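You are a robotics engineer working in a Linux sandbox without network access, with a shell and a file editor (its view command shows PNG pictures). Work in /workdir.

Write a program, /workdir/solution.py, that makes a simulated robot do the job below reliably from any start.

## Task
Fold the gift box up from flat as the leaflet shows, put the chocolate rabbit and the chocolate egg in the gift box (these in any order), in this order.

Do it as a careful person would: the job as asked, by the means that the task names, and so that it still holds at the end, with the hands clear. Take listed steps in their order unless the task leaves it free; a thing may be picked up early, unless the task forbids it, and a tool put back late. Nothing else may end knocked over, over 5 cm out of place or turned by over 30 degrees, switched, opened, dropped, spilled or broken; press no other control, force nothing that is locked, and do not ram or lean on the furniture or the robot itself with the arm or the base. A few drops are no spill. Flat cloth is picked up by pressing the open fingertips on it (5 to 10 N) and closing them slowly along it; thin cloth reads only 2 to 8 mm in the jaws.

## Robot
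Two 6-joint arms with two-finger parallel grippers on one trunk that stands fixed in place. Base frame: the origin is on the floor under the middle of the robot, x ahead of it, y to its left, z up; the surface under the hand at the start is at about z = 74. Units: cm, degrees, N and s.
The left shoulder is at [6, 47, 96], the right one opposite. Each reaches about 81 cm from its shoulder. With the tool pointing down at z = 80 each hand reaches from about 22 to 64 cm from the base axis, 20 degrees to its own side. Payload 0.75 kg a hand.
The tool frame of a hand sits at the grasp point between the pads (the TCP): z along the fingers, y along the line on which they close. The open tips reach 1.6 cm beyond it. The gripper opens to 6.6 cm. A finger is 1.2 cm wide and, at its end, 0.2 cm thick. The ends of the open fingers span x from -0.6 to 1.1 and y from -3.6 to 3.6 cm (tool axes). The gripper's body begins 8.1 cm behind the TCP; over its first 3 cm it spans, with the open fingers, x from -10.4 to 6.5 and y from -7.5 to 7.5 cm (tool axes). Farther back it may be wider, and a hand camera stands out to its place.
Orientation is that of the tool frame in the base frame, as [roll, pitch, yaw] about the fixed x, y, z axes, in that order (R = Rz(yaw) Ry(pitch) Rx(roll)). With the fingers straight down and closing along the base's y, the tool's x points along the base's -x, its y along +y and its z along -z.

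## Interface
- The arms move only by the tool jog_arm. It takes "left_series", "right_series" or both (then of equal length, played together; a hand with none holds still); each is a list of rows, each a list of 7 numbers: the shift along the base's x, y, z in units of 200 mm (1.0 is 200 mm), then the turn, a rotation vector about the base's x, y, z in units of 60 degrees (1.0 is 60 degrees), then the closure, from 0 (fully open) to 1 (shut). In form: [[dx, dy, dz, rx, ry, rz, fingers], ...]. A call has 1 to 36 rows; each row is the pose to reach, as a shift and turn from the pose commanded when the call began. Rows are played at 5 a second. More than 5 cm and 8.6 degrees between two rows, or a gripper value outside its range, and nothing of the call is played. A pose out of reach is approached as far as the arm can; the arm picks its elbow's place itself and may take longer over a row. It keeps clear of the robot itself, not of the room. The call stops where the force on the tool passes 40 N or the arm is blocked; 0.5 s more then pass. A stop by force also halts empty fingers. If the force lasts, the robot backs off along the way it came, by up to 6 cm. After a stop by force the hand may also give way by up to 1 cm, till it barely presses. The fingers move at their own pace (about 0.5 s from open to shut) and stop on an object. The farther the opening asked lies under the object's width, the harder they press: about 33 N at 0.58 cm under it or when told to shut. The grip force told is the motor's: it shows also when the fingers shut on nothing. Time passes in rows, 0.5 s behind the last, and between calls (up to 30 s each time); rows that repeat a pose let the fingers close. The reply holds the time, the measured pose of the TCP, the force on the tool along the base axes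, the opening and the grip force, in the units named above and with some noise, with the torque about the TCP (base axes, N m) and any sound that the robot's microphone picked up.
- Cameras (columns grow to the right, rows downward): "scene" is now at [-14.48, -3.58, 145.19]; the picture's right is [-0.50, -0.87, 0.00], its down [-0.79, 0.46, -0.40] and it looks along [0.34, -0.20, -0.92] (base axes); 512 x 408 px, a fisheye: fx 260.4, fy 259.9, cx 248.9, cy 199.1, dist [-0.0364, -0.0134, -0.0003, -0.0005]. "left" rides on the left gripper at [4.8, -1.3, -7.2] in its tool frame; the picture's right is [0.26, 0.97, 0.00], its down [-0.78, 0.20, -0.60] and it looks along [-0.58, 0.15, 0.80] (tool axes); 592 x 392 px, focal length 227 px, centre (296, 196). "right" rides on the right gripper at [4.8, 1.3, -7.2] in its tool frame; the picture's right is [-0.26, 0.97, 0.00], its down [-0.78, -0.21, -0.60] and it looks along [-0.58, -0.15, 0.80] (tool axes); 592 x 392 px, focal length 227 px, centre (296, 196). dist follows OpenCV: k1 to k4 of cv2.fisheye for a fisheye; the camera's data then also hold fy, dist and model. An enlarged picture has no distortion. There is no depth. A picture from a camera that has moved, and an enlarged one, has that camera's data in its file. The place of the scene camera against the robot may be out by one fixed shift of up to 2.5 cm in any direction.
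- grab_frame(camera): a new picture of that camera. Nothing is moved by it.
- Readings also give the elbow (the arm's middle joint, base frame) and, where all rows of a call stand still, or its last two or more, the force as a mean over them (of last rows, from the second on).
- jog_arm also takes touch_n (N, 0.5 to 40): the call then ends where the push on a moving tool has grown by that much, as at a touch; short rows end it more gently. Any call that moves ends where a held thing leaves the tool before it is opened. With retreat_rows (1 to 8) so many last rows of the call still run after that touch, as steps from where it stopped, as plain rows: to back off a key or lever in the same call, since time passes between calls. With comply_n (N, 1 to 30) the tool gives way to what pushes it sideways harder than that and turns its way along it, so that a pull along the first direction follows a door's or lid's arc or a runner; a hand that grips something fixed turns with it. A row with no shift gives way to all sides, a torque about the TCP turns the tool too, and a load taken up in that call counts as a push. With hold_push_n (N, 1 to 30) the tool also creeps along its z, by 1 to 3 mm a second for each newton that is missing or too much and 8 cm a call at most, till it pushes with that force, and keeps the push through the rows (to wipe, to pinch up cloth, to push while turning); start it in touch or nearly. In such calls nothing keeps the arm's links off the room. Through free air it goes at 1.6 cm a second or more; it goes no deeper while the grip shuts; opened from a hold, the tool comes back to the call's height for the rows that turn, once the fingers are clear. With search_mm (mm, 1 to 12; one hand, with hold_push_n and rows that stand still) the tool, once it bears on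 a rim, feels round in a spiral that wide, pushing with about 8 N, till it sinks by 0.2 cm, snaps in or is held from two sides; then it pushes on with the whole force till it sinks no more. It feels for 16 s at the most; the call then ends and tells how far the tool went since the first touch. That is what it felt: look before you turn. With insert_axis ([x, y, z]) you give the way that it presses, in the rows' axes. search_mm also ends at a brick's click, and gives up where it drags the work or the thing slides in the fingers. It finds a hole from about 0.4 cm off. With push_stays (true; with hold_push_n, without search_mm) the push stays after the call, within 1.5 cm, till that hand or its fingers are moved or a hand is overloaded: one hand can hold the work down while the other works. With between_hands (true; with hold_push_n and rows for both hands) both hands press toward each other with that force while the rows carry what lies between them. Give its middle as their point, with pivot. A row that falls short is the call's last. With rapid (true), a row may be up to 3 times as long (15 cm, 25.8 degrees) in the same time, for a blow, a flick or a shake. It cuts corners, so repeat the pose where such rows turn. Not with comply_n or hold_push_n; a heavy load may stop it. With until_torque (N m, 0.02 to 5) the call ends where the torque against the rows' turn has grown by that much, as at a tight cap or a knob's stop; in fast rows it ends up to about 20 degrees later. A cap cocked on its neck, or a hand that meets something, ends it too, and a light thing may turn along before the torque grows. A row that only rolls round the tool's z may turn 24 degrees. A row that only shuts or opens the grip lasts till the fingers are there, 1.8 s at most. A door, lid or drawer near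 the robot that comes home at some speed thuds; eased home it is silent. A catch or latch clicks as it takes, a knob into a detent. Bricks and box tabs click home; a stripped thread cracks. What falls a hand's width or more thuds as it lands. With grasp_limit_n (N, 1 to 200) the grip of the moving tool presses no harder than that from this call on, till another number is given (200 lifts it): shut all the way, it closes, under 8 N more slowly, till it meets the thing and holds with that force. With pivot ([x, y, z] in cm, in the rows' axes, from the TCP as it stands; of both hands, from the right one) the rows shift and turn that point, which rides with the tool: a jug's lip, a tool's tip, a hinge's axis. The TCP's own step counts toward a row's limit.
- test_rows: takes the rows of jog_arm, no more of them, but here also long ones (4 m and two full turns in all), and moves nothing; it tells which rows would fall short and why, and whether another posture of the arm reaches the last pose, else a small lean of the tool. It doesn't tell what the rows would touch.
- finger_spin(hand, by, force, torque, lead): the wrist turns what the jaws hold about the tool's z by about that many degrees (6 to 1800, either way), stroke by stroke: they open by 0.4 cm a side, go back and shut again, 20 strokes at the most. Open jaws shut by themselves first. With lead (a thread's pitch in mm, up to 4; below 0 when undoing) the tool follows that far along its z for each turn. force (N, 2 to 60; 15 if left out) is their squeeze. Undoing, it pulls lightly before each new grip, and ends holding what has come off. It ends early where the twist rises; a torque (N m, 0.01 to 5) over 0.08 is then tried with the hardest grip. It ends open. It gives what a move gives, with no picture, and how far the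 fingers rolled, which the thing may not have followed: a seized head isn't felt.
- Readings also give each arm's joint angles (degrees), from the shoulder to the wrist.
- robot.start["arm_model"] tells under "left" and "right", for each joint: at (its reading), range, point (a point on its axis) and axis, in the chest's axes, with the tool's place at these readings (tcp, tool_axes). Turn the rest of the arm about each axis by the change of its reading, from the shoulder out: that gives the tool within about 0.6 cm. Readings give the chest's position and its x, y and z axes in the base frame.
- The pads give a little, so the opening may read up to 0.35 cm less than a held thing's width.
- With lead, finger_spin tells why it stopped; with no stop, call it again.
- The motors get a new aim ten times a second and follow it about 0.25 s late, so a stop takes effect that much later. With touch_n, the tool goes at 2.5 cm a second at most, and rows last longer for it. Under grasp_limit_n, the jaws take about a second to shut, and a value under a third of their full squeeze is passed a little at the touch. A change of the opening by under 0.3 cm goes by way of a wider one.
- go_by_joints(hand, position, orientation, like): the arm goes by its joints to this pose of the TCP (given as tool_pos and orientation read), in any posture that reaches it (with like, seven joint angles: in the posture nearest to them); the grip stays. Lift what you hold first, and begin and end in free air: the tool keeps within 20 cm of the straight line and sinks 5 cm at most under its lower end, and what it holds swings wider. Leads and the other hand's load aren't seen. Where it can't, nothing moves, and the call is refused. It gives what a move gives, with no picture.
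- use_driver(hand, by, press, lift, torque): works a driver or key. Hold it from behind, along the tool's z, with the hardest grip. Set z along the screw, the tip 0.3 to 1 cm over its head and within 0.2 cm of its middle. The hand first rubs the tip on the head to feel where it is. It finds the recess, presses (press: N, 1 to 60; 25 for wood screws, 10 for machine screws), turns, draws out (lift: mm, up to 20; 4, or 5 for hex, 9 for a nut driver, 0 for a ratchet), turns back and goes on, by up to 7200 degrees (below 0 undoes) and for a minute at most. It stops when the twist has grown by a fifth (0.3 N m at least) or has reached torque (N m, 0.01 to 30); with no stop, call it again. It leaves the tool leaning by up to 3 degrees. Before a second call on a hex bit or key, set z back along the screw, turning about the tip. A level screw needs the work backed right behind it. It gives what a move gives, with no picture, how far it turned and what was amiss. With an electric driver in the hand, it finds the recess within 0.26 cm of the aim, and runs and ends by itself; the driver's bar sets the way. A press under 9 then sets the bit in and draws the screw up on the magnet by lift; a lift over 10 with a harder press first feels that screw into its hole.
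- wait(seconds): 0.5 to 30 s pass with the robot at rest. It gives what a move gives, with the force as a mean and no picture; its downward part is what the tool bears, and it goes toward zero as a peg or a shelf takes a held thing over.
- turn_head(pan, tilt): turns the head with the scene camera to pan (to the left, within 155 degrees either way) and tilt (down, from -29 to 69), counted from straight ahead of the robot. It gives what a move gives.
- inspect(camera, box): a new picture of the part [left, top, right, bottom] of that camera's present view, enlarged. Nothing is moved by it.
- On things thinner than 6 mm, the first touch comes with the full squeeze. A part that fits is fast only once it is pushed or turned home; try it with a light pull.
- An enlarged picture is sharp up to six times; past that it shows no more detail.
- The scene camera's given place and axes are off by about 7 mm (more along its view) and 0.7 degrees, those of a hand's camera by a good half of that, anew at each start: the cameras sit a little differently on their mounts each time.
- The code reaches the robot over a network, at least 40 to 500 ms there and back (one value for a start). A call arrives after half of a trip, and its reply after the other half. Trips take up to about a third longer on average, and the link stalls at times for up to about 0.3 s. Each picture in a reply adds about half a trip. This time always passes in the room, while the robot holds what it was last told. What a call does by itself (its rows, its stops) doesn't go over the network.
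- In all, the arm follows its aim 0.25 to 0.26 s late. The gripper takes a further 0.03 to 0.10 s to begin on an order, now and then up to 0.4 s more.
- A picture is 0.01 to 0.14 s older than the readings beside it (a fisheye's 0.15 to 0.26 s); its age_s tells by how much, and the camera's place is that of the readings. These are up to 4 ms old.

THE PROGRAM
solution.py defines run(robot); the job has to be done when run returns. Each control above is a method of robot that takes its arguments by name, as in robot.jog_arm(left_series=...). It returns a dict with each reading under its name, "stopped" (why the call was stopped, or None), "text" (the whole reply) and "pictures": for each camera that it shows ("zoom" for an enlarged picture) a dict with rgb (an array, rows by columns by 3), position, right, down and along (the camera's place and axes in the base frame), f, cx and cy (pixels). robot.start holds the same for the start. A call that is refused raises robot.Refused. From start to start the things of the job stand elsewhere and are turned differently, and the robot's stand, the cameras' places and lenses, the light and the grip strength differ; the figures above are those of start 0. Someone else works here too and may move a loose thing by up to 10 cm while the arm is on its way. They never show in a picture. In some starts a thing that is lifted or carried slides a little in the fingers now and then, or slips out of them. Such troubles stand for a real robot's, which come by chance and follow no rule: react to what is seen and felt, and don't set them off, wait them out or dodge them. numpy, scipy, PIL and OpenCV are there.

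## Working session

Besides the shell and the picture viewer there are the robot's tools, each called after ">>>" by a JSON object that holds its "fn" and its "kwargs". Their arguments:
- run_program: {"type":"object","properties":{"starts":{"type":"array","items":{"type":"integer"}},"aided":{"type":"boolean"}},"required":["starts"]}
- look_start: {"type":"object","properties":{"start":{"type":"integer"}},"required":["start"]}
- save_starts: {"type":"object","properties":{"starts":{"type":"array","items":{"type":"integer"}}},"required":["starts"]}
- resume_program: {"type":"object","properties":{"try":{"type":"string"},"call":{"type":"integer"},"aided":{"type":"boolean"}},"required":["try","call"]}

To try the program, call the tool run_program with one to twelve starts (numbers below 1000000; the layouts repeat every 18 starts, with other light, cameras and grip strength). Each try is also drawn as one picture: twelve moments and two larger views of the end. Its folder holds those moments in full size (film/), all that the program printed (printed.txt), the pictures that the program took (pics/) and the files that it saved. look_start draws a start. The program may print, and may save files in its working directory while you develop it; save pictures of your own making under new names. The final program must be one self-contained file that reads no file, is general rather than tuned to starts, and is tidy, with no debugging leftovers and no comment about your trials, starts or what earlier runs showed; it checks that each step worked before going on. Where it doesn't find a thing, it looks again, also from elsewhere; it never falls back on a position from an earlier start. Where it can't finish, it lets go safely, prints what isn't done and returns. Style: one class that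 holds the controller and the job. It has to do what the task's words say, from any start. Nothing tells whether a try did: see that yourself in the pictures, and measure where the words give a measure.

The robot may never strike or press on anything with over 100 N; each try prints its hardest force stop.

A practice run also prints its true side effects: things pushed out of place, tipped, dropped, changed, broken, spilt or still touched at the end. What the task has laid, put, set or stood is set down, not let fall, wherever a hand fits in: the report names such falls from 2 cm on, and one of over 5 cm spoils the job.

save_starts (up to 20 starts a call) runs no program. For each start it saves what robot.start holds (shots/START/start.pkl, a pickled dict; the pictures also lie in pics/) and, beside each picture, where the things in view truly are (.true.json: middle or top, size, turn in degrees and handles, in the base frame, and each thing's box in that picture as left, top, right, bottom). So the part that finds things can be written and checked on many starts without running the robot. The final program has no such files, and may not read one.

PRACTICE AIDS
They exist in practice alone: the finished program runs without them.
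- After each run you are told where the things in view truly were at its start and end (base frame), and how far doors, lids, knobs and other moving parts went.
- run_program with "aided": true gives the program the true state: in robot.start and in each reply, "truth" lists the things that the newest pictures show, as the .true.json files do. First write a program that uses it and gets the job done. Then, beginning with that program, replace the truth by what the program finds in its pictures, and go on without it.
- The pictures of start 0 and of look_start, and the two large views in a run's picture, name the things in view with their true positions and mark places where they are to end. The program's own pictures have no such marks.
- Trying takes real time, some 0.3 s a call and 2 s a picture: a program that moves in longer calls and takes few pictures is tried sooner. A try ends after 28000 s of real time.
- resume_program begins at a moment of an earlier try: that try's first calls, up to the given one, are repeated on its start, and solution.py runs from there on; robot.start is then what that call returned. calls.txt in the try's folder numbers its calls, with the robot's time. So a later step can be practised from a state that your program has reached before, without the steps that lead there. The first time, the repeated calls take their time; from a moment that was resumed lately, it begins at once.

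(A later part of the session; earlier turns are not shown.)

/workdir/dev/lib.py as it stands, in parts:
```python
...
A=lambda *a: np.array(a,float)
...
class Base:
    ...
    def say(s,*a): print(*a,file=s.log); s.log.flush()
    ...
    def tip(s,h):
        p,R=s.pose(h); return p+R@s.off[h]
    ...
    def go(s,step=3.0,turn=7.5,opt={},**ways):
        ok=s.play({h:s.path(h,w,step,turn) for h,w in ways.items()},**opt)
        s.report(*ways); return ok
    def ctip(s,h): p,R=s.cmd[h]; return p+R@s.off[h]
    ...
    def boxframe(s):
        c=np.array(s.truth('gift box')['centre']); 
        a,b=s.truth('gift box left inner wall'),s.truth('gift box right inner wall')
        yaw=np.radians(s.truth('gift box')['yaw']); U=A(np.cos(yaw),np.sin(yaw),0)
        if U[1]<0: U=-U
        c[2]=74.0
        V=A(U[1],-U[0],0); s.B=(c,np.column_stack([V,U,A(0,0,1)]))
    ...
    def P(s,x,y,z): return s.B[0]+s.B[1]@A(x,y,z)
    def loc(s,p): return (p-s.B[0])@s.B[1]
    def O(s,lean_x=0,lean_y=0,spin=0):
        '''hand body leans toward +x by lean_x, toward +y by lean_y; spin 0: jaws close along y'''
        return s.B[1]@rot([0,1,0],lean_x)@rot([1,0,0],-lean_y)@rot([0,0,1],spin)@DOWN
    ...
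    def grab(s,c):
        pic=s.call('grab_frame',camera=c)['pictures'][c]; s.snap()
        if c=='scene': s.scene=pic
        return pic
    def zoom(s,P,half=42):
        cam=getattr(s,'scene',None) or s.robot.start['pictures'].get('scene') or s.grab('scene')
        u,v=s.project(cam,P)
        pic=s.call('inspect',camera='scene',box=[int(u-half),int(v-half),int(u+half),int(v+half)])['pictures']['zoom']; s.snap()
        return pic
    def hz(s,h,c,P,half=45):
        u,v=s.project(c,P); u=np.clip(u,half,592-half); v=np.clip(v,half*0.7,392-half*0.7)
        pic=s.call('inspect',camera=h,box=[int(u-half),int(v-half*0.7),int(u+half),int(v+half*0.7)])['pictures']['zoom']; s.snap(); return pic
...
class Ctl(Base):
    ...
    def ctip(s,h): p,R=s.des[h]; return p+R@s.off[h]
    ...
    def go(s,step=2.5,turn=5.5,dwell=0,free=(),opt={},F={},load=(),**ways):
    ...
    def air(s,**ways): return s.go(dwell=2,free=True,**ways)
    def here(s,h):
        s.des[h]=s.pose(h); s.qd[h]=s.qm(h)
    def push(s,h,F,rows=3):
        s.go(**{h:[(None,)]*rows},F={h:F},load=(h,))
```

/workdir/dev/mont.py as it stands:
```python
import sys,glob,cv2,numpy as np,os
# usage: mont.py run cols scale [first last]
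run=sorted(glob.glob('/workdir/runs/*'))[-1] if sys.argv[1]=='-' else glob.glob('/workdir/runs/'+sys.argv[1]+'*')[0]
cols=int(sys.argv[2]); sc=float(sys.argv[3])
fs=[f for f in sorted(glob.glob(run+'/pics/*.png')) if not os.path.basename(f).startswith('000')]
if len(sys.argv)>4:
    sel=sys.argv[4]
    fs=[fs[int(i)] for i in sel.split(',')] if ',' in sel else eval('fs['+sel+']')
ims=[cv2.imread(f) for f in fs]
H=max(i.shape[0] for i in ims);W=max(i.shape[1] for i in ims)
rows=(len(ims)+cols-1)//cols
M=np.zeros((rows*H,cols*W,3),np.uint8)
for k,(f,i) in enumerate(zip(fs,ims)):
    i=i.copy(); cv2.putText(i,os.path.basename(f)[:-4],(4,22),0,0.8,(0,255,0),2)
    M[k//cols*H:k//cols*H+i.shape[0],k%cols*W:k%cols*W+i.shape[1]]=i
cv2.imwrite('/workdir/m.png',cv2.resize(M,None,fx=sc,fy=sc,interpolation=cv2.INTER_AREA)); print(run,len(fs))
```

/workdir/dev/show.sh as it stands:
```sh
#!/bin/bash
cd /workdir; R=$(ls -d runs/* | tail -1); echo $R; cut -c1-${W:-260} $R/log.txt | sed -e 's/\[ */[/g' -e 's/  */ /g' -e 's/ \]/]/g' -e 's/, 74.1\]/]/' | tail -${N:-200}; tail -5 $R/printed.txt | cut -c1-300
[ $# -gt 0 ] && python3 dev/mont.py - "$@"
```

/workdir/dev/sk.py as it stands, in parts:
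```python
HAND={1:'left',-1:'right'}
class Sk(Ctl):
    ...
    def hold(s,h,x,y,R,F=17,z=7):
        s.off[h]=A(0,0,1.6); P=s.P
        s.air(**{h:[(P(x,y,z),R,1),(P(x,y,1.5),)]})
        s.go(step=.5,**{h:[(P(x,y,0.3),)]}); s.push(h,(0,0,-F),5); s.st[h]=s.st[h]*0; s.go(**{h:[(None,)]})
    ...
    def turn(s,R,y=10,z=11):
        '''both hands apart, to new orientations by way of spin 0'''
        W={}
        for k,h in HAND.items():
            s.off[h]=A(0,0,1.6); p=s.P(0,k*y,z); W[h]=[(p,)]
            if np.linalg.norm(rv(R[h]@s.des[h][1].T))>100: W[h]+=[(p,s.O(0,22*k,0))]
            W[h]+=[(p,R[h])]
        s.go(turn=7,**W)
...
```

View /workdir/m.png

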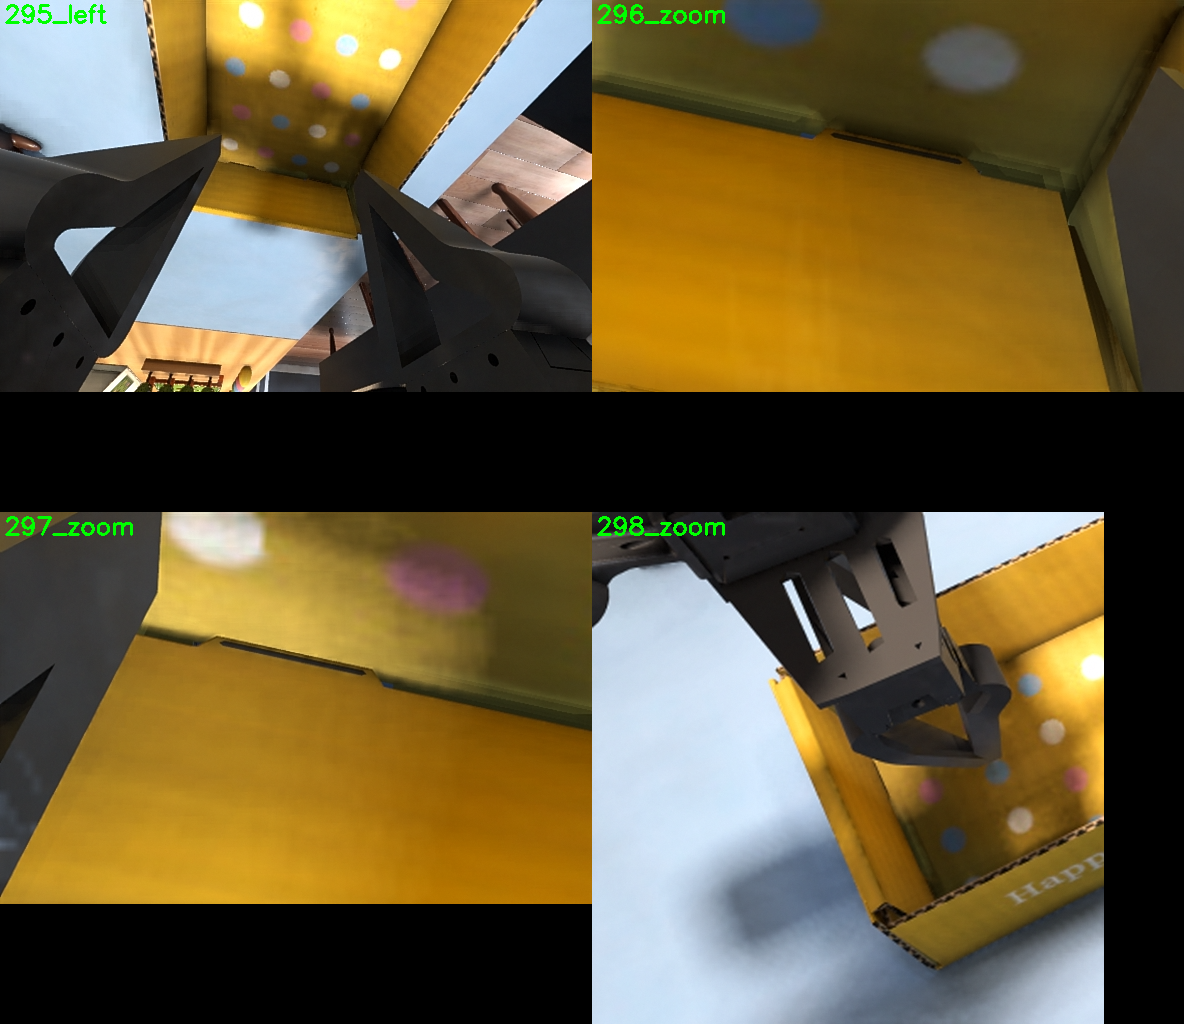

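```bash
cd /workdir; cat > dev/e7.py <<'E'
def run(robot):
    s=Sk(robot,('045',239)); s.boxframe(); P=s.P; O=s.O
    try:
        s.go(right=[(P(0,-1,9),O(0,-5,-90),0)])
        c=s.grab('right')
        s.hz('right',c,P(3,-8.6,0.3),25);s.hz('right',c,P(-3,-8.6,0.3),25); s.hz('right',c,P(-3,-9.5,7.5),25)
        s.zoom(P(3,-9.5,7.5),14); s.zoom(P(3,8.5,0),14)
    except SystemError as e: s.say('ERR',e)
E
cat dev/lib.py dev/sk.py dev/e7.py > solution.py
```

```text
(no output)
```

>>> {"fn": "resume_program", "kwargs": {"try": "045_start0", "call": 239, "aided": true}}

```text
start 0: the program ran to its end; ended at 452 s after 0 calls; force stops 0; side effects: none; picture: runs/047_start0/film.png
truly, at the start (base frame, cm): gift box middle [39.7, -4.1, 74.1], turned -96.0 degrees; chocolate rabbit middle [58.6, 19.6, 77.9], turned 77.0 degrees; gift box inside top [40.1, -4.1, 74.3], turned -96.0 degrees; chocolate egg middle [34.7, -43.0, 75.5], turned 110.0 degrees; gift box left front ear middle [32.5, 8.4, 74.1], turned to 0.0 degrees (shut 90.0, open 0.0); gift box left wall top middle [41.2, 10.3, 74.1], turned to 0.0 degrees (shut 90.0, open 0.0); gift box left outer wall middle [40.9, 7.6, 74.1], turned to 0.0 degrees (shut 90.0, open 0.0); gift box left inner wall middle [41.5, 13.0, 74.1], turned to 0.0 degrees (shut 90.0, open 0.0); gift box right inner wall middle [37.8, -21.1, 74.1], turned to 0.0 degrees (shut 90.0, open 0.0); gift box right wall top middle [38.1, -18.5, 74.1], turned to 0.0 degrees (shut 90.0, open 0.0); gift box front wall middle [31.1, -3.2, 74.1], turned to 0.0 degrees (shut 90.0, open 0.0); gift box right back ear middle [46.8, -16.6, 74.1], turned to 0.0 degrees (shut 90.0, open 0.0); gift box left back ear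 middle [49.3, 6.7, 74.1], turned to 0.0 degrees (shut 90.0, open 0.0); gift box right outer wall middle [38.4, -15.7, 74.1], turned to 0.0 degrees (shut 90.0, open 0.0); gift box right front ear middle [30.0, -14.8, 74.1], turned to 0.0 degrees (shut 90.0, open 0.0); gift box back wall middle [48.2, -5.0, 74.1], turned to -0.0 degrees (shut 90.0, open 0.0)
truly, at the end (base frame, cm): gift box middle [37.7, 7.2, 74.1], turned -88.0 degrees; chocolate rabbit middle [58.6, 19.6, 77.9], turned 77.0 degrees; gift box inside top [38.1, 7.2, 74.3], turned -88.0 degrees; chocolate egg middle [34.7, -43.0, 75.5], turned 110.0 degrees; gift box right inner wall middle [38.1, -4.1, 80.6], turned to 6.0 degrees (shut 90.0, open 0.0); gift box right wall top middle [38.2, -5.2, 78.1], turned to 59.1 degrees (shut 90.0, open 0.0); gift box right front ear middle [34.3, -2.1, 76.7], turned to 86.6 degrees (shut 90.0, open 0.0); gift box right back ear middle [41.8, -1.8, 76.7], turned to 86.8 degrees (shut 90.0, open 0.0); gift box right outer wall middle [38.1, -3.7, 76.0], turned to 49.0 degrees (shut 90.0, open 0.0); gift box left wall top middle [37.4, 16.2, 79.1], turned to 70.3 degrees (shut 90.0, open 0.0); gift box left outer wall middle [37.4, 16.5, 76.6], turned to 89.5 degrees (shut 90.0, open 0.0); gift box left inner wall middle [37.4, 15.8, 76.8], turned to 106.4 degrees (shut 90.0, open 0.0); gift box left front ear middle [33.7, 16.1, 76.7], turned to 89.5 degrees (shut 90.0, open 0.0); gift box front wall middle [31.3, 7.0, 76.6], turned to 83.4 degrees (shut 90.0, open 0.0); gift box back wall middle [44.1, 7.4, 76.6], turned to 83.4 degrees (shut 90.0, open 0.0); leaflet middle [69.3, -11.6, 87.3], turned -99.0 degrees
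truly, parts that move: gift box left front ear turns from 90 (shut) to 0 (open) degrees: 0 at the start, 0 to 89.5 on the way, 89.5 at the end; gift box left wall top turns from 90 (shut) to 0 (open) degrees: 0 at the start, 0 to 70.3 on the way, 70.3 at the end; gift box left outer wall turns from 90 (shut) to 0 (open) degrees: 0 at the start, 0 to 89.6 on the way, 89.5 at the end; gift box left inner wall turns from 90 (shut) to 0 (open) degrees: 0 at the start, 0 to 106.8 on the way, 106.4 at the end; gift box right inner wall turns from 90 (shut) to 0 (open) degrees: 0 at the start, 0 to 10.6 on the way, 6 at the end; gift box right wall top turns from 90 (shut) to 0 (open) degrees: 0 at the start, 0 to 88.1 on the way, 59.1 at the end; gift box front wall turns from 90 (shut) to 0 (open) degrees: 0 at the start, 0 to 83.4 on the way, 83.4 at the end; gift box right back ear turns from 90 (shut) to 0 (open) degrees: 0 at the start, 0 to 88.3 on the way, 86.8 at the end
```

```bash
cd /workdir; W=400 N=62 dev/show.sh 3 0.8
```

```text
runs/047_start0
UNREACHABLE right [0. -1.4 10.6] [58.1 74.2 4.3 2.8 97.3 146.5] 0.1448942450254469
ERR reachTraceback (most recent call last):
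  File "/workdir/dev/mont.py", line 10, in <module>
    H=max(i.shape[0] for i in ims);W=max(i.shape[1] for i in ims)
ValueError: max() iterable argument is empty
```

View /workdir/m.png

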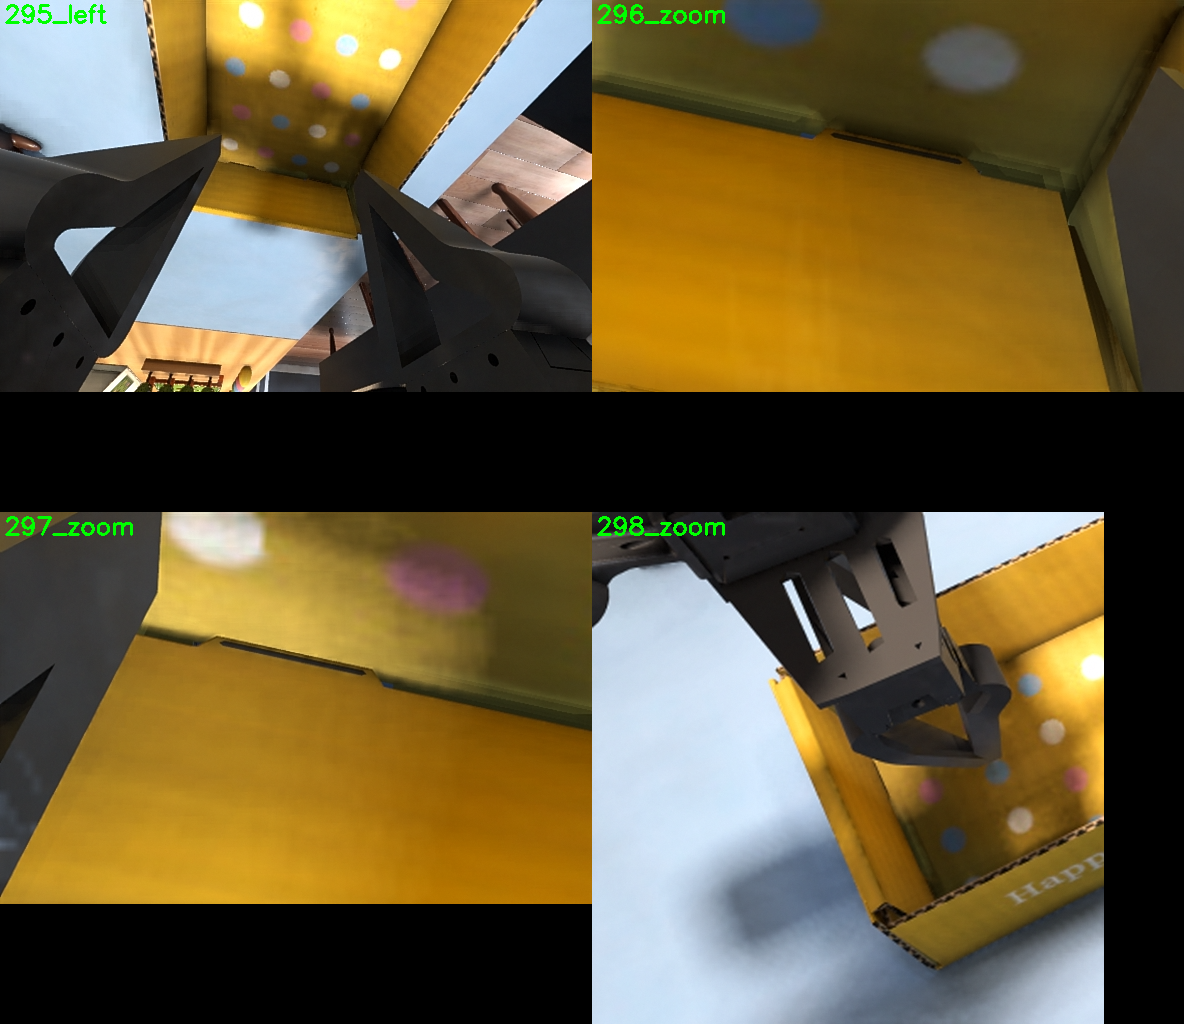

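```bash
cd /workdir; sed -i 's/P(0,-1,9),O(0,-5,-90)/P(0,-3,8),O(0,-18,-90)/' dev/e7.py; cat dev/lib.py dev/sk.py dev/e7.py > solution.py; sed -i 's/^\[ \$# -gt 0 \] \&\& python3/rm -f m.png; [ $# -gt 0 ] \&\& python3/' dev/show.sh
```

```text
(no output)
```

>>> {"fn": "resume_program", "kwargs": {"try": "045_start0", "call": 239, "aided": true}}

```text
start 0: the program ran to its end; ended at 457 s after 7 calls; force stops 0; side effects: none; picture: runs/048_start0/film.png
truly, at the start (base frame, cm): gift box middle [39.7, -4.1, 74.1], turned -96.0 degrees; chocolate rabbit middle [58.6, 19.6, 77.9], turned 77.0 degrees; gift box inside top [40.1, -4.1, 74.3], turned -96.0 degrees; chocolate egg middle [34.7, -43.0, 75.5], turned 110.0 degrees; gift box left front ear middle [32.5, 8.4, 74.1], turned to 0.0 degrees (shut 90.0, open 0.0); gift box left wall top middle [41.2, 10.3, 74.1], turned to 0.0 degrees (shut 90.0, open 0.0); gift box left outer wall middle [40.9, 7.6, 74.1], turned to 0.0 degrees (shut 90.0, open 0.0); gift box left inner wall middle [41.5, 13.0, 74.1], turned to 0.0 degrees (shut 90.0, open 0.0); gift box right inner wall middle [37.8, -21.1, 74.1], turned to 0.0 degrees (shut 90.0, open 0.0); gift box right wall top middle [38.1, -18.5, 74.1], turned to 0.0 degrees (shut 90.0, open 0.0); gift box front wall middle [31.1, -3.2, 74.1], turned to 0.0 degrees (shut 90.0, open 0.0); gift box right back ear middle [46.8, -16.6, 74.1], turned to 0.0 degrees (shut 90.0, open 0.0); gift box left back ear middle [49.3, 6.7, 74.1], turned to 0.0 degrees (shut 90.0, open 0.0); gift box right outer wall middle [38.4, -15.7, 74.1], turned to 0.0 degrees (shut 90.0, open 0.0); gift box right front ear middle [30.0, -14.8, 74.1], turned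 to 0.0 degrees (shut 90.0, open 0.0); gift box back wall middle [48.2, -5.0, 74.1], turned to -0.0 degrees (shut 90.0, open 0.0)
truly, at the end (base frame, cm): gift box middle [37.7, 7.2, 74.1], turned -88.0 degrees; chocolate rabbit middle [58.6, 19.6, 77.9], turned 77.0 degrees; gift box inside top [38.1, 7.2, 74.3], turned -88.0 degrees; chocolate egg middle [34.7, -43.0, 75.5], turned 110.0 degrees; gift box right inner wall middle [38.1, -4.1, 80.6], turned to 6.0 degrees (shut 90.0, open 0.0); gift box right back ear middle [41.8, -1.8, 76.7], turned to 86.8 degrees (shut 90.0, open 0.0); gift box right front ear middle [34.3, -2.1, 76.7], turned to 86.6 degrees (shut 90.0, open 0.0); gift box back wall middle [44.1, 7.4, 76.6], turned to 83.4 degrees (shut 90.0, open 0.0); gift box front wall middle [31.3, 7.0, 76.6], turned to 83.4 degrees (shut 90.0, open 0.0); gift box right wall top middle [38.2, -5.2, 78.1], turned to 59.1 degrees (shut 90.0, open 0.0); gift box right outer wall middle [38.1, -3.7, 76.0], turned to 49.0 degrees (shut 90.0, open 0.0); gift box left wall top middle [37.4, 16.2, 79.1], turned to 70.3 degrees (shut 90.0, open 0.0); gift box left inner wall middle [37.4, 15.8, 76.8], turned to 106.4 degrees (shut 90.0, open 0.0); gift box left outer wall middle [37.4, 16.5, 76.6], turned to 89.5 degrees (shut 90.0, open 0.0); gift box left back ear middle [41.1, 16.4, 76.7], turned to 89.5 degrees (shut 90.0, open 0.0); gift box left front ear middle [33.7, 16.1, 76.7], turned to 89.5 degrees (shut 90.0, open 0.0)
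truly, parts that move: gift box left front ear turns from 90 (shut) to 0 (open) degrees: 0 at the start, 0 to 89.5 on the way, 89.5 at the end; gift box left wall top turns from 90 (shut) to 0 (open) degrees: 0 at the start, 0 to 70.3 on the way, 70.3 at the end; gift box left outer wall turns from 90 (shut) to 0 (open) degrees: 0 at the start, 0 to 89.6 on the way, 89.5 at the end; gift box left inner wall turns from 90 (shut) to 0 (open) degrees: 0 at the start, 0 to 106.8 on the way, 106.4 at the end; gift box right inner wall turns from 90 (shut) to 0 (open) degrees: 0 at the start, 0 to 10.6 on the way, 6 at the end; gift box right wall top turns from 90 (shut) to 0 (open) degrees: 0 at the start, 0 to 88.1 on the way, 59.1 at the end; gift box front wall turns from 90 (shut) to 0 (open) degrees: 0 at the start, 0 to 83.4 on the way, 83.4 at the end; gift box right back ear turns from 90 (shut) to 0 (open) degrees: 0 at the start, 0 to 88.3 on the way, 86.8 at the end
```

```bash
cd /workdir; W=400 N=62 dev/show.sh 3 0.8
```

```text
runs/048_start0
#240 r [0.1 -2.9 8.2] e[0.1 0.1 0.2] F[-15. -20. -1.] w6.6 box[37.7, 7.2]-88.0,0 BW=83 FW=83 LBE=90 LFE=90 LIW=106 LOW=90 LWT=70 RBE=87 RIW=6 ROW=49 RWT=59
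/workdir/runs/048_start0 6
```

View /workdir/m.png

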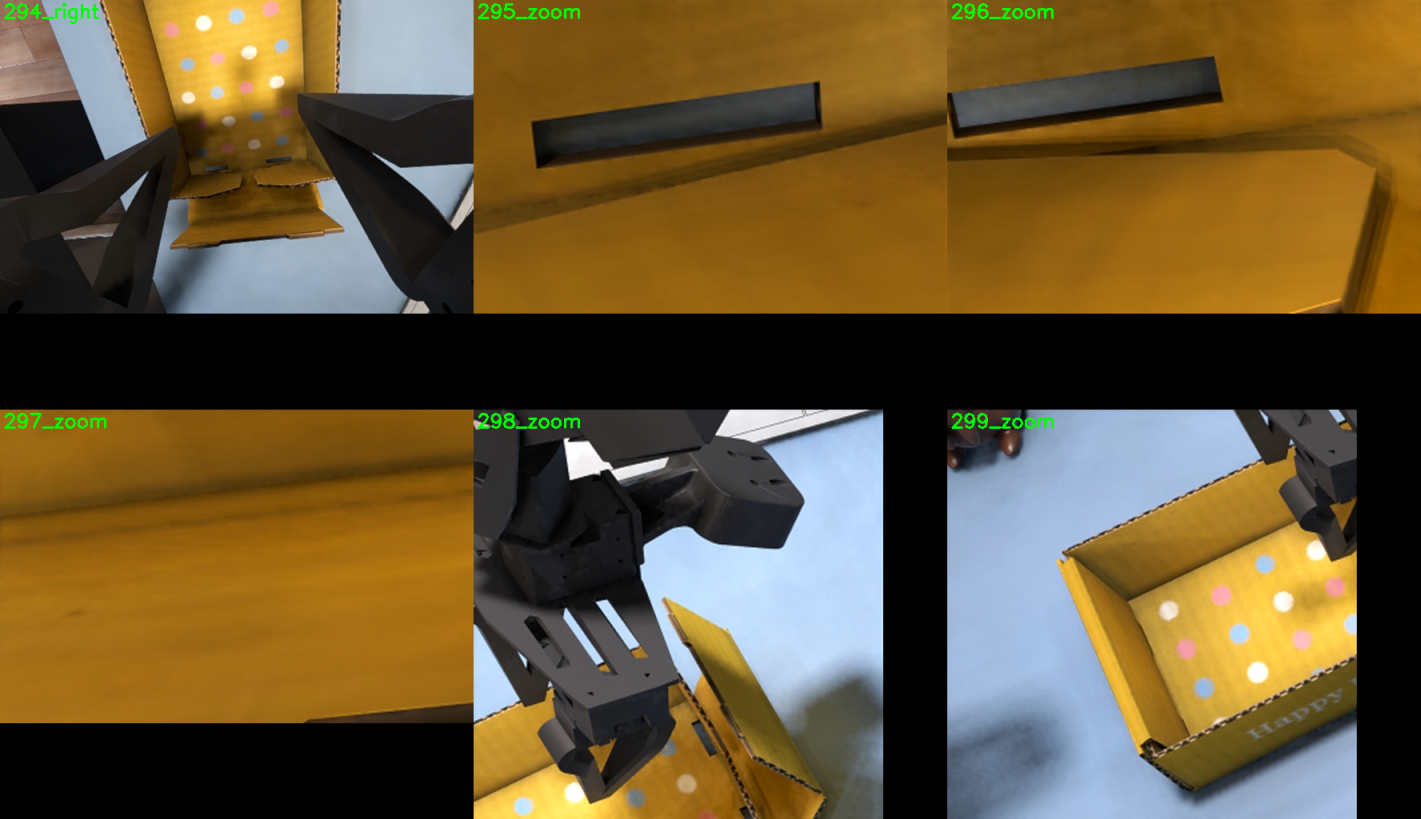

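```bash
cd /workdir; cat > dev/e7.py <<'E'
def run(robot):
    s=Sk(robot,('043',222)); s.boxframe(); P=s.P; O=s.O
    try:
        s.here('left')
        for f in (6,12,18): s.push('left',(0,0,-f),3)
        s.go(step=0.2,left=[(s.ctip('left')+A(0,0,-0.6),)],dwell=2)
        s.go(left=[(None,None,0.62)]*3,F={'left':(0,0,0)})
        s.go(left=[(s.ctip('left')+A(0,0,8),)])
    except SystemError as e: s.say('ERR',e)
E
cat dev/lib.py dev/sk.py dev/e7.py > solution.py
```

```text
(no output)
```

>>> {"fn": "resume_program", "kwargs": {"try": "043_start0", "call": 222, "aided": true}}

```text
start 0: the program ran to its end; ended at 430 s after 5 calls; force stops 1, the hardest at 40 N; side effects: favour right inner is still touched; picture: runs/049_start0/film.png
truly, at the start (base frame, cm): gift box middle [39.7, -4.1, 74.1], turned -96.0 degrees; chocolate rabbit middle [58.6, 19.6, 77.9], turned 77.0 degrees; gift box inside top [40.1, -4.1, 74.3], turned -96.0 degrees; chocolate egg middle [34.7, -43.0, 75.5], turned 110.0 degrees; gift box left front ear middle [32.5, 8.4, 74.1], turned to 0.0 degrees (shut 90.0, open 0.0); gift box left wall top middle [41.2, 10.3, 74.1], turned to 0.0 degrees (shut 90.0, open 0.0); gift box left outer wall middle [40.9, 7.6, 74.1], turned to 0.0 degrees (shut 90.0, open 0.0); gift box left inner wall middle [41.5, 13.0, 74.1], turned to 0.0 degrees (shut 90.0, open 0.0); gift box right inner wall middle [37.8, -21.1, 74.1], turned to 0.0 degrees (shut 90.0, open 0.0); gift box right wall top middle [38.1, -18.5, 74.1], turned to 0.0 degrees (shut 90.0, open 0.0); gift box front wall middle [31.1, -3.2, 74.1], turned to 0.0 degrees (shut 90.0, open 0.0); gift box right back ear middle [46.8, -16.6, 74.1], turned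 to 0.0 degrees (shut 90.0, open 0.0); gift box left back ear middle [49.3, 6.7, 74.1], turned to 0.0 degrees (shut 90.0, open 0.0); gift box right outer wall middle [38.4, -15.7, 74.1], turned to 0.0 degrees (shut 90.0, open 0.0); gift box right front ear middle [30.0, -14.8, 74.1], turned to 0.0 degrees (shut 90.0, open 0.0); gift box back wall middle [48.2, -5.0, 74.1], turned to -0.0 degrees (shut 90.0, open 0.0)
truly, at the end (base frame, cm): gift box middle [37.8, 3.8, 74.1], turned -88.0 degrees; chocolate rabbit middle [58.6, 19.6, 77.9], turned 77.0 degrees; gift box inside top [38.2, 3.8, 74.3], turned -88.0 degrees; chocolate egg middle [34.7, -43.0, 75.5], turned 110.0 degrees; gift box left outer wall middle [37.5, 13.2, 76.6], turned to 89.7 degrees (shut 90.0, open 0.0); gift box left inner wall middle [37.5, 12.5, 76.8], turned to 108.8 degrees (shut 90.0, open 0.0); gift box right inner wall middle [38.1, -3.0, 78.9], turned to 10.7 degrees (shut 90.0, open 0.0); gift box right wall top middle [38.2, -5.7, 79.0], turned to 87.7 degrees (shut 90.0, open 0.0); gift box left wall top middle [37.5, 12.8, 79.1], turned to 69.7 degrees (shut 90.0, open 0.0); gift box left back ear middle [41.2, 13.0, 76.7], turned to 89.5 degrees (shut 90.0, open 0.0); gift box left front ear middle [33.7, 12.7, 76.7], turned to 89.5 degrees (shut 90.0, open 0.0); gift box right outer wall middle [38.2, -5.8, 76.6], turned to 83.9 degrees (shut 90.0, open 0.0); gift box right back ear middle [41.9, -5.1, 76.7], turned to 88.5 degrees (shut 90.0, open 0.0); gift box front wall middle [31.4, 3.6, 76.6], turned to 83.4 degrees (shut 90.0, open 0.0); gift box back wall middle [44.2, 4.1, 76.6], turned to 83.4 degrees (shut 90.0, open 0.0); leaflet middle [69.3, -11.6, 87.3],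 turned -99.0 degrees
truly, parts that move: gift box left front ear turns from 90 (shut) to 0 (open) degrees: 0 at the start, 0 to 89.8 on the way, 89.5 at the end; gift box left wall top turns from 90 (shut) to 0 (open) degrees: 0 at the start, 0 to 86 on the way, 69.7 at the end; gift box left outer wall turns from 90 (shut) to 0 (open) degrees: 0 at the start, 0 to 90.4 on the way, 89.7 at the end; gift box left inner wall turns from 90 (shut) to 0 (open) degrees: 0 at the start, 0 to 114 on the way, 108.8 at the end; gift box right inner wall turns from 90 (shut) to 0 (open) degrees: 0 at the start, 0 to 11.5 on the way, 10.7 at the end; gift box right wall top turns from 90 (shut) to 0 (open) degrees: 0 at the start, 0 to 90.1 on the way, 87.7 at the end; gift box front wall turns from 90 (shut) to 0 (open) degrees: 0 at the start, 0 to 84.2 on the way, 83.4 at the end; gift box right back ear turns from 90 (shut) to 0 (open) degrees: 0 at the start, 0 to 91.5 on the way, 88.5 at the end
```

```bash
cd /workdir; W=400 N=62 dev/show.sh
```

```text
runs/049_start0
#223 l [0.1 9. 1.7] e[0. 0. -0.] F[-8. 9. 18.] w0.8 box[37.8, 3.8]-88.0,0 BW=84 FW=84 LBE=90 LFE=90 LIW=114 LOW=90 LWT=66 RBE=91 RIW=11 ROW=84 RWT=87
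#224 l [0.1 9. 1.6] e[0. 0. -0.] F[-7. 8. 23.] w0.8 
#225 l [0.1 9. 1.6] e[0. 0. -0.] F[-4. 3. 29.] w0.8 
#226 l [0.1 8.9 1.6] e[0. -0. 0.5] F[-7. 8. 38.] w0.8 LIW=111 LWT=69 RBE=88
STOP stopped in row 2 (left hand): the force on the tool passed its limit at 40 N (the readings are from after the stop); the commanded pose is now the measured one []
#227 l [-0.2 9.4 0.3] e[0. 0. 0.] F[-3. 5. 0.] w2.5 LIW=109 stops so far: 1, the hardest at 40 N
ERR stopped
```

```bash
cd /workdir
cat > dev/e7.py <<'E'
def run(robot):
    s=Sk(robot,('045',239)); s.boxframe(); P=s.P; O=s.O
    try:
        s.go(right=[(P(0,-18,13),)])
        s.air(left=[(P(0,8.8,9),O(0,0,0),0.6),(P(0,8.8,1.9),)])
        for lim in (5,9):
            s.g['left']=1
            s.go(step=0.08,left=[(P(0,8.8,0.9),None,1)],opt=dict(grasp_limit_n=lim)); s.say(s.r['left_finger_force'])
            s.go(left=[(None,None,0.6)]*3)
            s.go(left=[(P(0,8.8,1.9),)])
        s.go(left=[(s.ctip('left')+A(0,0,8),)])
    except SystemError as e: s.say('ERR',e)
E
cat dev/lib.py dev/sk.py dev/e7.py > solution.py
```

```text
(no output)
```

>>> {"fn": "resume_program", "kwargs": {"try": "045_start0", "call": 239, "aided": true}}

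```text
start 0: the program ran to its end; ended at 474 s after 9 calls; force stops 0; side effects: none; picture: runs/050_start0/film.png
truly, at the start (base frame, cm): gift box middle [39.7, -4.1, 74.1], turned -96.0 degrees; chocolate rabbit middle [58.6, 19.6, 77.9], turned 77.0 degrees; gift box inside top [40.1, -4.1, 74.3], turned -96.0 degrees; chocolate egg middle [34.7, -43.0, 75.5], turned 110.0 degrees; gift box left front ear middle [32.5, 8.4, 74.1], turned to 0.0 degrees (shut 90.0, open 0.0); gift box left wall top middle [41.2, 10.3, 74.1], turned to 0.0 degrees (shut 90.0, open 0.0); gift box left outer wall middle [40.9, 7.6, 74.1], turned to 0.0 degrees (shut 90.0, open 0.0); gift box left inner wall middle [41.5, 13.0, 74.1], turned to 0.0 degrees (shut 90.0, open 0.0); gift box right inner wall middle [37.8, -21.1, 74.1], turned to 0.0 degrees (shut 90.0, open 0.0); gift box right wall top middle [38.1, -18.5, 74.1], turned to 0.0 degrees (shut 90.0, open 0.0); gift box front wall middle [31.1, -3.2, 74.1], turned to 0.0 degrees (shut 90.0, open 0.0); gift box right back ear middle [46.8, -16.6, 74.1], turned to 0.0 degrees (shut 90.0, open 0.0); gift box left back ear middle [49.3, 6.7, 74.1], turned to 0.0 degrees (shut 90.0, open 0.0); gift box right outer wall middle [38.4, -15.7, 74.1], turned to 0.0 degrees (shut 90.0, open 0.0); gift box right front ear middle [30.0, -14.8, 74.1], turned to 0.0 degrees (shut 90.0, open 0.0); gift box back wall middle [48.2, -5.0, 74.1], turned to -0.0 degrees (shut 90.0, open 0.0)
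truly, at the end (base frame, cm): gift box middle [37.8, 7.1, 74.1], turned -88.0 degrees; chocolate rabbit middle [58.6, 19.6, 77.9], turned 77.0 degrees; gift box inside top [38.2, 7.1, 74.3], turned -88.0 degrees; chocolate egg middle [34.7, -43.0, 75.5], turned 110.0 degrees; gift box left wall top middle [37.5, 16.1, 79.0], turned to 79.9 degrees (shut 90.0, open 0.0); gift box left inner wall middle [37.5, 15.7, 76.7], turned to 99.1 degrees (shut 90.0, open 0.0); gift box left outer wall middle [37.4, 16.4, 76.6], turned to 89.7 degrees (shut 90.0, open 0.0); gift box left front ear middle [33.7, 16.0, 76.7], turned to 89.5 degrees (shut 90.0, open 0.0); gift box right inner wall middle [38.2, -4.2, 80.6], turned to 5.9 degrees (shut 90.0, open 0.0); gift box right wall top middle [38.2, -5.3, 78.1], turned to 58.9 degrees (shut 90.0, open 0.0); gift box back wall middle [44.2, 7.3, 76.6], turned to 83.9 degrees (shut 90.0, open 0.0); gift box front wall middle [31.4, 6.9, 76.6], turned to 83.9 degrees (shut 90.0, open 0.0); gift box right outer wall middle [38.1, -3.8, 76.0], turned to 48.7 degrees (shut 90.0, open 0.0); gift box right back ear middle [41.8, -1.9, 76.7], turned to 86.7 degrees (shut 90.0, open 0.0); leaflet middle [69.3, -11.6, 87.3], turned -99.0 degrees
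truly, parts that move: gift box left front ear turns from 90 (shut) to 0 (open) degrees: 0 at the start, 0 to 89.6 on the way, 89.5 at the end; gift box left wall top turns from 90 (shut) to 0 (open) degrees: 0 at the start, 0 to 79.9 on the way, 79.9 at the end; gift box left outer wall turns from 90 (shut) to 0 (open) degrees: 0 at the start, 0 to 90 on the way, 89.7 at the end; gift box left inner wall turns from 90 (shut) to 0 (open) degrees: 0 at the start, 0 to 106.8 on the way, 99.1 at the end; gift box right inner wall turns from 90 (shut) to 0 (open) degrees: 0 at the start, 0 to 10.6 on the way, 5.9 at the end; gift box right wall top turns from 90 (shut) to 0 (open) degrees: 0 at the start, 0 to 88.1 on the way, 58.9 at the end; gift box front wall turns from 90 (shut) to 0 (open) degrees: 0 at the start, 0 to 83.9 on the way, 83.9 at the end; gift box right back ear turns from 90 (shut) to 0 (open) degrees: 0 at the start, 0 to 88.3 on the way, 86.7 at the end
```

```bash
cd /workdir; W=400 N=62 dev/show.sh
```

```text
runs/050_start0
#240 r [0.1 -18. 13.3] e[0.1 0. 0.3] F[15. 13. -3.] w6.6 box[37.7, 7.2]-88.0,0 BW=83 FW=83 LBE=90 LFE=90 LIW=106 LOW=90 LWT=70 RBE=87 RIW=6 ROW=49 RWT=59
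#241 l [-0.1 9.1 1.3] e[-0.1 0.3 -0.6] F[3. -2. 6.] w2.6 
#242 l [-0.1 9. 0.8] e[-0.1 0.2 -0.1] F[0. 2. 11.] w1.1 box[37.7, 7.3]-88.0,0
5.0
#243 l [-0.1 9. 0.8] e[-0.1 0.2 -0.1] F[-3. 1. -1.] w2.6 
#244 l [-0. 8.9 1.5] e[-0. 0.1 -0.4] F[4. -5. -10.] w2.6 
#245 l [0.1 8.8 0.9] e[0.1 0. 0.] F[0. 2. 13.] w0.9 box[37.8, 7.1]-88.0,0 LIW=101 LWT=79
7.7
#246 l [0. 8.8 0.9] e[0. 0. 0.] F[-2. 1. -1.] w2.6 LIW=99 heard: click, click
#247 l [-0. 8.9 1.4] e[-0. 0.1 -0.5] F[5. -5. -8.] w2.6 
#248 l [0. 8.8 9.5] e[0. -0. -0.4] F[-1. 0. -10.] w2.6 
```

```bash
cd /workdir
cat >> dev/sk.py <<'E'
    def flap2(s,k,N=6):
        P=s.P; O=s.O; h,o=HAND[k],HAND[-k]; R=O(0,10*k,0); w=3.3; g=1-w/6.6
        s.turn({h:R,o:O(0,-22*k,-90*k)},y=12); s.off[h]=A(0.25,w/2*k,1.6)
        s.air(**{h:[(P(0,20.6*k,9),R,g),(P(0,20.6*k,1.5),)]})
        s.hold(o,0,-5*k,O(0,-22*k,-90*k),z=8,F=17)
        Y=lambda l,*a:{h:[(P(0,k*y,z0+z),O(0,l*k,0)) for y,z in a]}
        s.go(step=.5,**{h:[(P(0,20.6*k,0),)]}); z0=s.loc(s.tip(h))[2]
        s.go(step=.5,**Y(10,(19.2,-0.1)),F={h:(0,-4*k,-2)})
        s.go(step=1,**Y(10,(19.2,-0.1),(19.2,-0.05),(19.2,0),(19.2,0.05)),F={h:(0,-N*k,-1)})
        s.go(step=1,**Y(10,(19.2,0.25),(19.2,0.5),(19.15,0.85),(19.1,1.4),(19,1.9),(18.8,2.4)),F={h:(0,-N*k,-0.5)})
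        s.go(step=.7,**Y(10,(18.4,3.0),(17.5,3.3)),F={h:(0,-3*k,0)})
        s.go(step=.7,**Y(10,(16.3,3.1),(15.4,2.4),(15.2,1.9)),F={h:(0,-1*k,0)})
        s.zoom(P(0,12*k,3),30)
        def at(y,z,lean,d=1.1):
            l=np.radians(lean); return (P(0,k*(y+d*np.sin(l)),z+d*np.cos(l)),O(0,lean*k,0))
        for w in (2.4,1.5,0.7):
            s.off[h]=A(0.25,w/2*k,1.6); s.go(**{h:[(P(0,15.1*k,z0+1.9),None,1-w/6.6)]})
        s.off[h]=A(0.25,0,1.6)
        s.go(**{h:[(None,None,1)]*4},opt=dict(grasp_limit_n=200))
        s.go(step=.3,**{h:[at(14.85,0.15,10)]},F={h:(0,4*k,-6)},dwell=1)
        s.go(turn=4,**{h:[at(14.85,0.15,-8)]},F={h:(0,3*k,-7)},dwell=1)
        s.go(turn=4,**{h:[at(14.85,0.15,-25)]},F={h:(0,3*k,-7)},dwell=1)
        s.zoom(P(0,12*k,3),30)
        for T in ((5,12,20,30),(40,50,60),(70,78)):
            t=np.radians(T[-1]); s.go(step=1,**{h:[at(9.3+5.5*np.cos(t),0.15+5.5*np.sin(t),-22) for t in np.radians(T)]},F={h:(0,3*k*np.cos(t),3*np.sin(t))},dwell=1)
        s.zoom(P(0,12*k,3),30)
        s.go(step=1,**{h:[at(9.3+5.5*np.cos(t),0.15+5.5*np.sin(t),l) for t,l in zip(np.radians((70,60,50)),(-20,-15,-10))]},F={h:(0,0,0)})
        s.go(**{h:[(None,None,0.6)]*2}); s.go(**{h:[(P(0,12*k,10.5),),(P(0,18*k,11),O(0,20*k,0))]})
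        s.zoom(P(0,12*k,3),30)
    def roll2(s,k):
        P=s.P; O=s.O; h,o=HAND[k],HAND[-k]
        s.off[h]=A(0.25,0,1.6)
        def Q(y,z,lean,w):
            l=np.radians(lean); return (P(0,k*(y+w/2*np.cos(l)),z-w/2*np.sin(l)),O(0,lean*k,0),1-w/6.6)
        def T(y,z,lean,yo=9.55): return Q(y,z,lean,(yo-y)/np.cos(np.radians(lean)))
        s.air(**{h:[Q(16.5,10,40,4.6),Q(15.5,7.3,40,4.6)]})
        for y in (11,8.5,7,6.05): s.go(step=1,dwell=1,**{h:[Q(y,7.3,40,4.6)]})
        s.zoom(P(0,9*k,4),30)
        for y,z,l in ((6.0,6.4,38),(5.9,5.5,33),(5.9,4.6,28),(6.2,3.7,22),(6.6,2.9,15),(7.2,2.2,8),(7.6,1.8,0)):
            s.go(step=0.6,turn=3,dwell=1,**{h:[T(y,z,l)]})
            if z==4.6: s.zoom(P(0,9*k,4),30)
    def latch(s,k,lim=12):
        P=s.P; O=s.O; h=HAND[k]
        for i in range(3):
            s.g[h]=1; Ctl.go(s,step=0.09,**{h:[(P(0,8.9*k,0.8),O(0,0,0),1)]},opt=dict(grasp_limit_n=lim)); n=s.r['text'].count('click')
            s.go(**{h:[(None,None,0.65)]*3}); n+=s.r['text'].count('click')
            if n: break
            s.go(**{h:[(P(0,8.7*k,2.0),)]})
        s.go(**{h:[(s.ctip(h)+A(0,0,8),)]})
E
cat > dev/e7.py <<'E'
def run(robot):
    s=Sk(robot,('039',139)); s.boxframe(); P=s.P; O=s.O
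    try:
        s.flap2(1); s.roll2(1); s.latch(1)
    except SystemError as e: s.say('ERR',e)
E
cat dev/lib.py dev/sk.py dev/e7.py > solution.py
```

```text
(no output)
```

>>> {"fn": "resume_program", "kwargs": {"try": "039_start0", "call": 139, "aided": true}}

```text
start 0: the program ran to its end; ended at 359 s after 45 calls; force stops 0; side effects: favour is still touched; favour left side is still touched; favour left inner is still touched; picture: runs/051_start0/film.png
truly, at the start (base frame, cm): gift box middle [39.7, -4.1, 74.1], turned -96.0 degrees; chocolate rabbit middle [58.6, 19.6, 77.9], turned 77.0 degrees; gift box inside top [40.1, -4.1, 74.3], turned -96.0 degrees; chocolate egg middle [34.7, -43.0, 75.5], turned 110.0 degrees; gift box left front ear middle [32.5, 8.4, 74.1], turned to 0.0 degrees (shut 90.0, open 0.0); gift box left wall top middle [41.2, 10.3, 74.1], turned to 0.0 degrees (shut 90.0, open 0.0); gift box left outer wall middle [40.9, 7.6, 74.1], turned to 0.0 degrees (shut 90.0, open 0.0); gift box left inner wall middle [41.5, 13.0, 74.1], turned to 0.0 degrees (shut 90.0, open 0.0); gift box right inner wall middle [37.8, -21.1, 74.1], turned to 0.0 degrees (shut 90.0, open 0.0); gift box right wall top middle [38.1, -18.5, 74.1], turned to 0.0 degrees (shut 90.0, open 0.0); gift box front wall middle [31.1, -3.2, 74.1], turned to 0.0 degrees (shut 90.0, open 0.0); gift box right back ear middle [46.8, -16.6, 74.1], turned to 0.0 degrees (shut 90.0, open 0.0); gift box left back ear middle [49.3, 6.7, 74.1], turned to 0.0 degrees (shut 90.0, open 0.0); gift box right outer wall middle [38.4, -15.7, 74.1], turned to 0.0 degrees (shut 90.0, open 0.0); gift box right front ear middle [30.0, -14.8, 74.1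], turned to 0.0 degrees (shut 90.0, open 0.0); gift box back wall middle [48.2, -5.0, 74.1], turned to -0.0 degrees (shut 90.0, open 0.0)
truly, at the end (base frame, cm): gift box middle [37.5, 4.4, 74.1], turned -87.0 degrees; chocolate rabbit middle [58.6, 19.6, 77.9], turned 77.0 degrees; gift box inside top [37.9, 4.5, 74.3], turned -87.0 degrees; chocolate egg middle [34.7, -43.0, 75.5], turned 110.0 degrees; gift box left wall top middle [37.1, 13.5, 79.3], turned to 30.2 degrees (shut 90.0, open 0.0); gift box left inner wall middle [37.2, 11.8, 77.7], turned to 109.0 degrees (shut 90.0, open 0.0); gift box left outer wall middle [37.1, 13.7, 76.6], turned to 90.9 degrees (shut 90.0, open 0.0); gift box left front ear middle [33.2, 13.2, 76.9], turned to 92.1 degrees (shut 90.0, open 0.0); gift box right front ear middle [33.9, -5.2, 76.9], turned to 78.9 degrees (shut 90.0, open 0.0); gift box right outer wall middle [38.1, -7.3, 74.2], turned to 1.0 degrees (shut 90.0, open 0.0); gift box right back ear middle [42.1, -5.3, 76.9], turned to 68.5 degrees (shut 90.0, open 0.0); gift box front wall middle [30.9, 4.2, 76.5], turned to 78.1 degrees (shut 90.0, open 0.0); gift box right wall top middle [38.2, -10.0, 74.2], turned to 0.6 degrees (shut 90.0, open 0.0); gift box back wall middle [44.2, 4.7, 76.5], turned to 78.1 degrees (shut 90.0, open 0.0); gift box right inner wall middle [38.3, -12.7, 74.3], turned to -0.0 degrees (shut 90.0, open 0.0); leaflet middle [69.3, -11.6, 87.3], turned -99.0 degrees
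truly, parts that move: gift box left front ear turns from 90 (shut) to 0 (open) degrees: 0 at the start, 0 to 97.8 on the way, 92.1 at the end; gift box left wall top turns from 90 (shut) to 0 (open) degrees: 0 at the start, 0 to 42.4 on the way, 30.2 at the end; gift box left outer wall turns from 90 (shut) to 0 (open) degrees: 0 at the start, -0.1 to 92.9 on the way, 90.9 at the end; gift box left inner wall turns from 90 (shut) to 0 (open) degrees: 0 at the start, -0.1 to 109 on the way, 109 at the end; gift box right inner wall turns from 90 (shut) to 0 (open) degrees: 0 at the start, 0 to 0 on the way, -0 at the end; gift box right wall top turns from 90 (shut) to 0 (open) degrees: 0 at the start, 0 to 0.7 on the way, 0.6 at the end; gift box front wall turns from 90 (shut) to 0 (open) degrees: 0 at the start, 0 to 78.1 on the way, 78.1 at the end; gift box right back ear turns from 90 (shut) to 0 (open) degrees: 0 at the start, 0 to 68.5 on the way, 68.5 at the end
```

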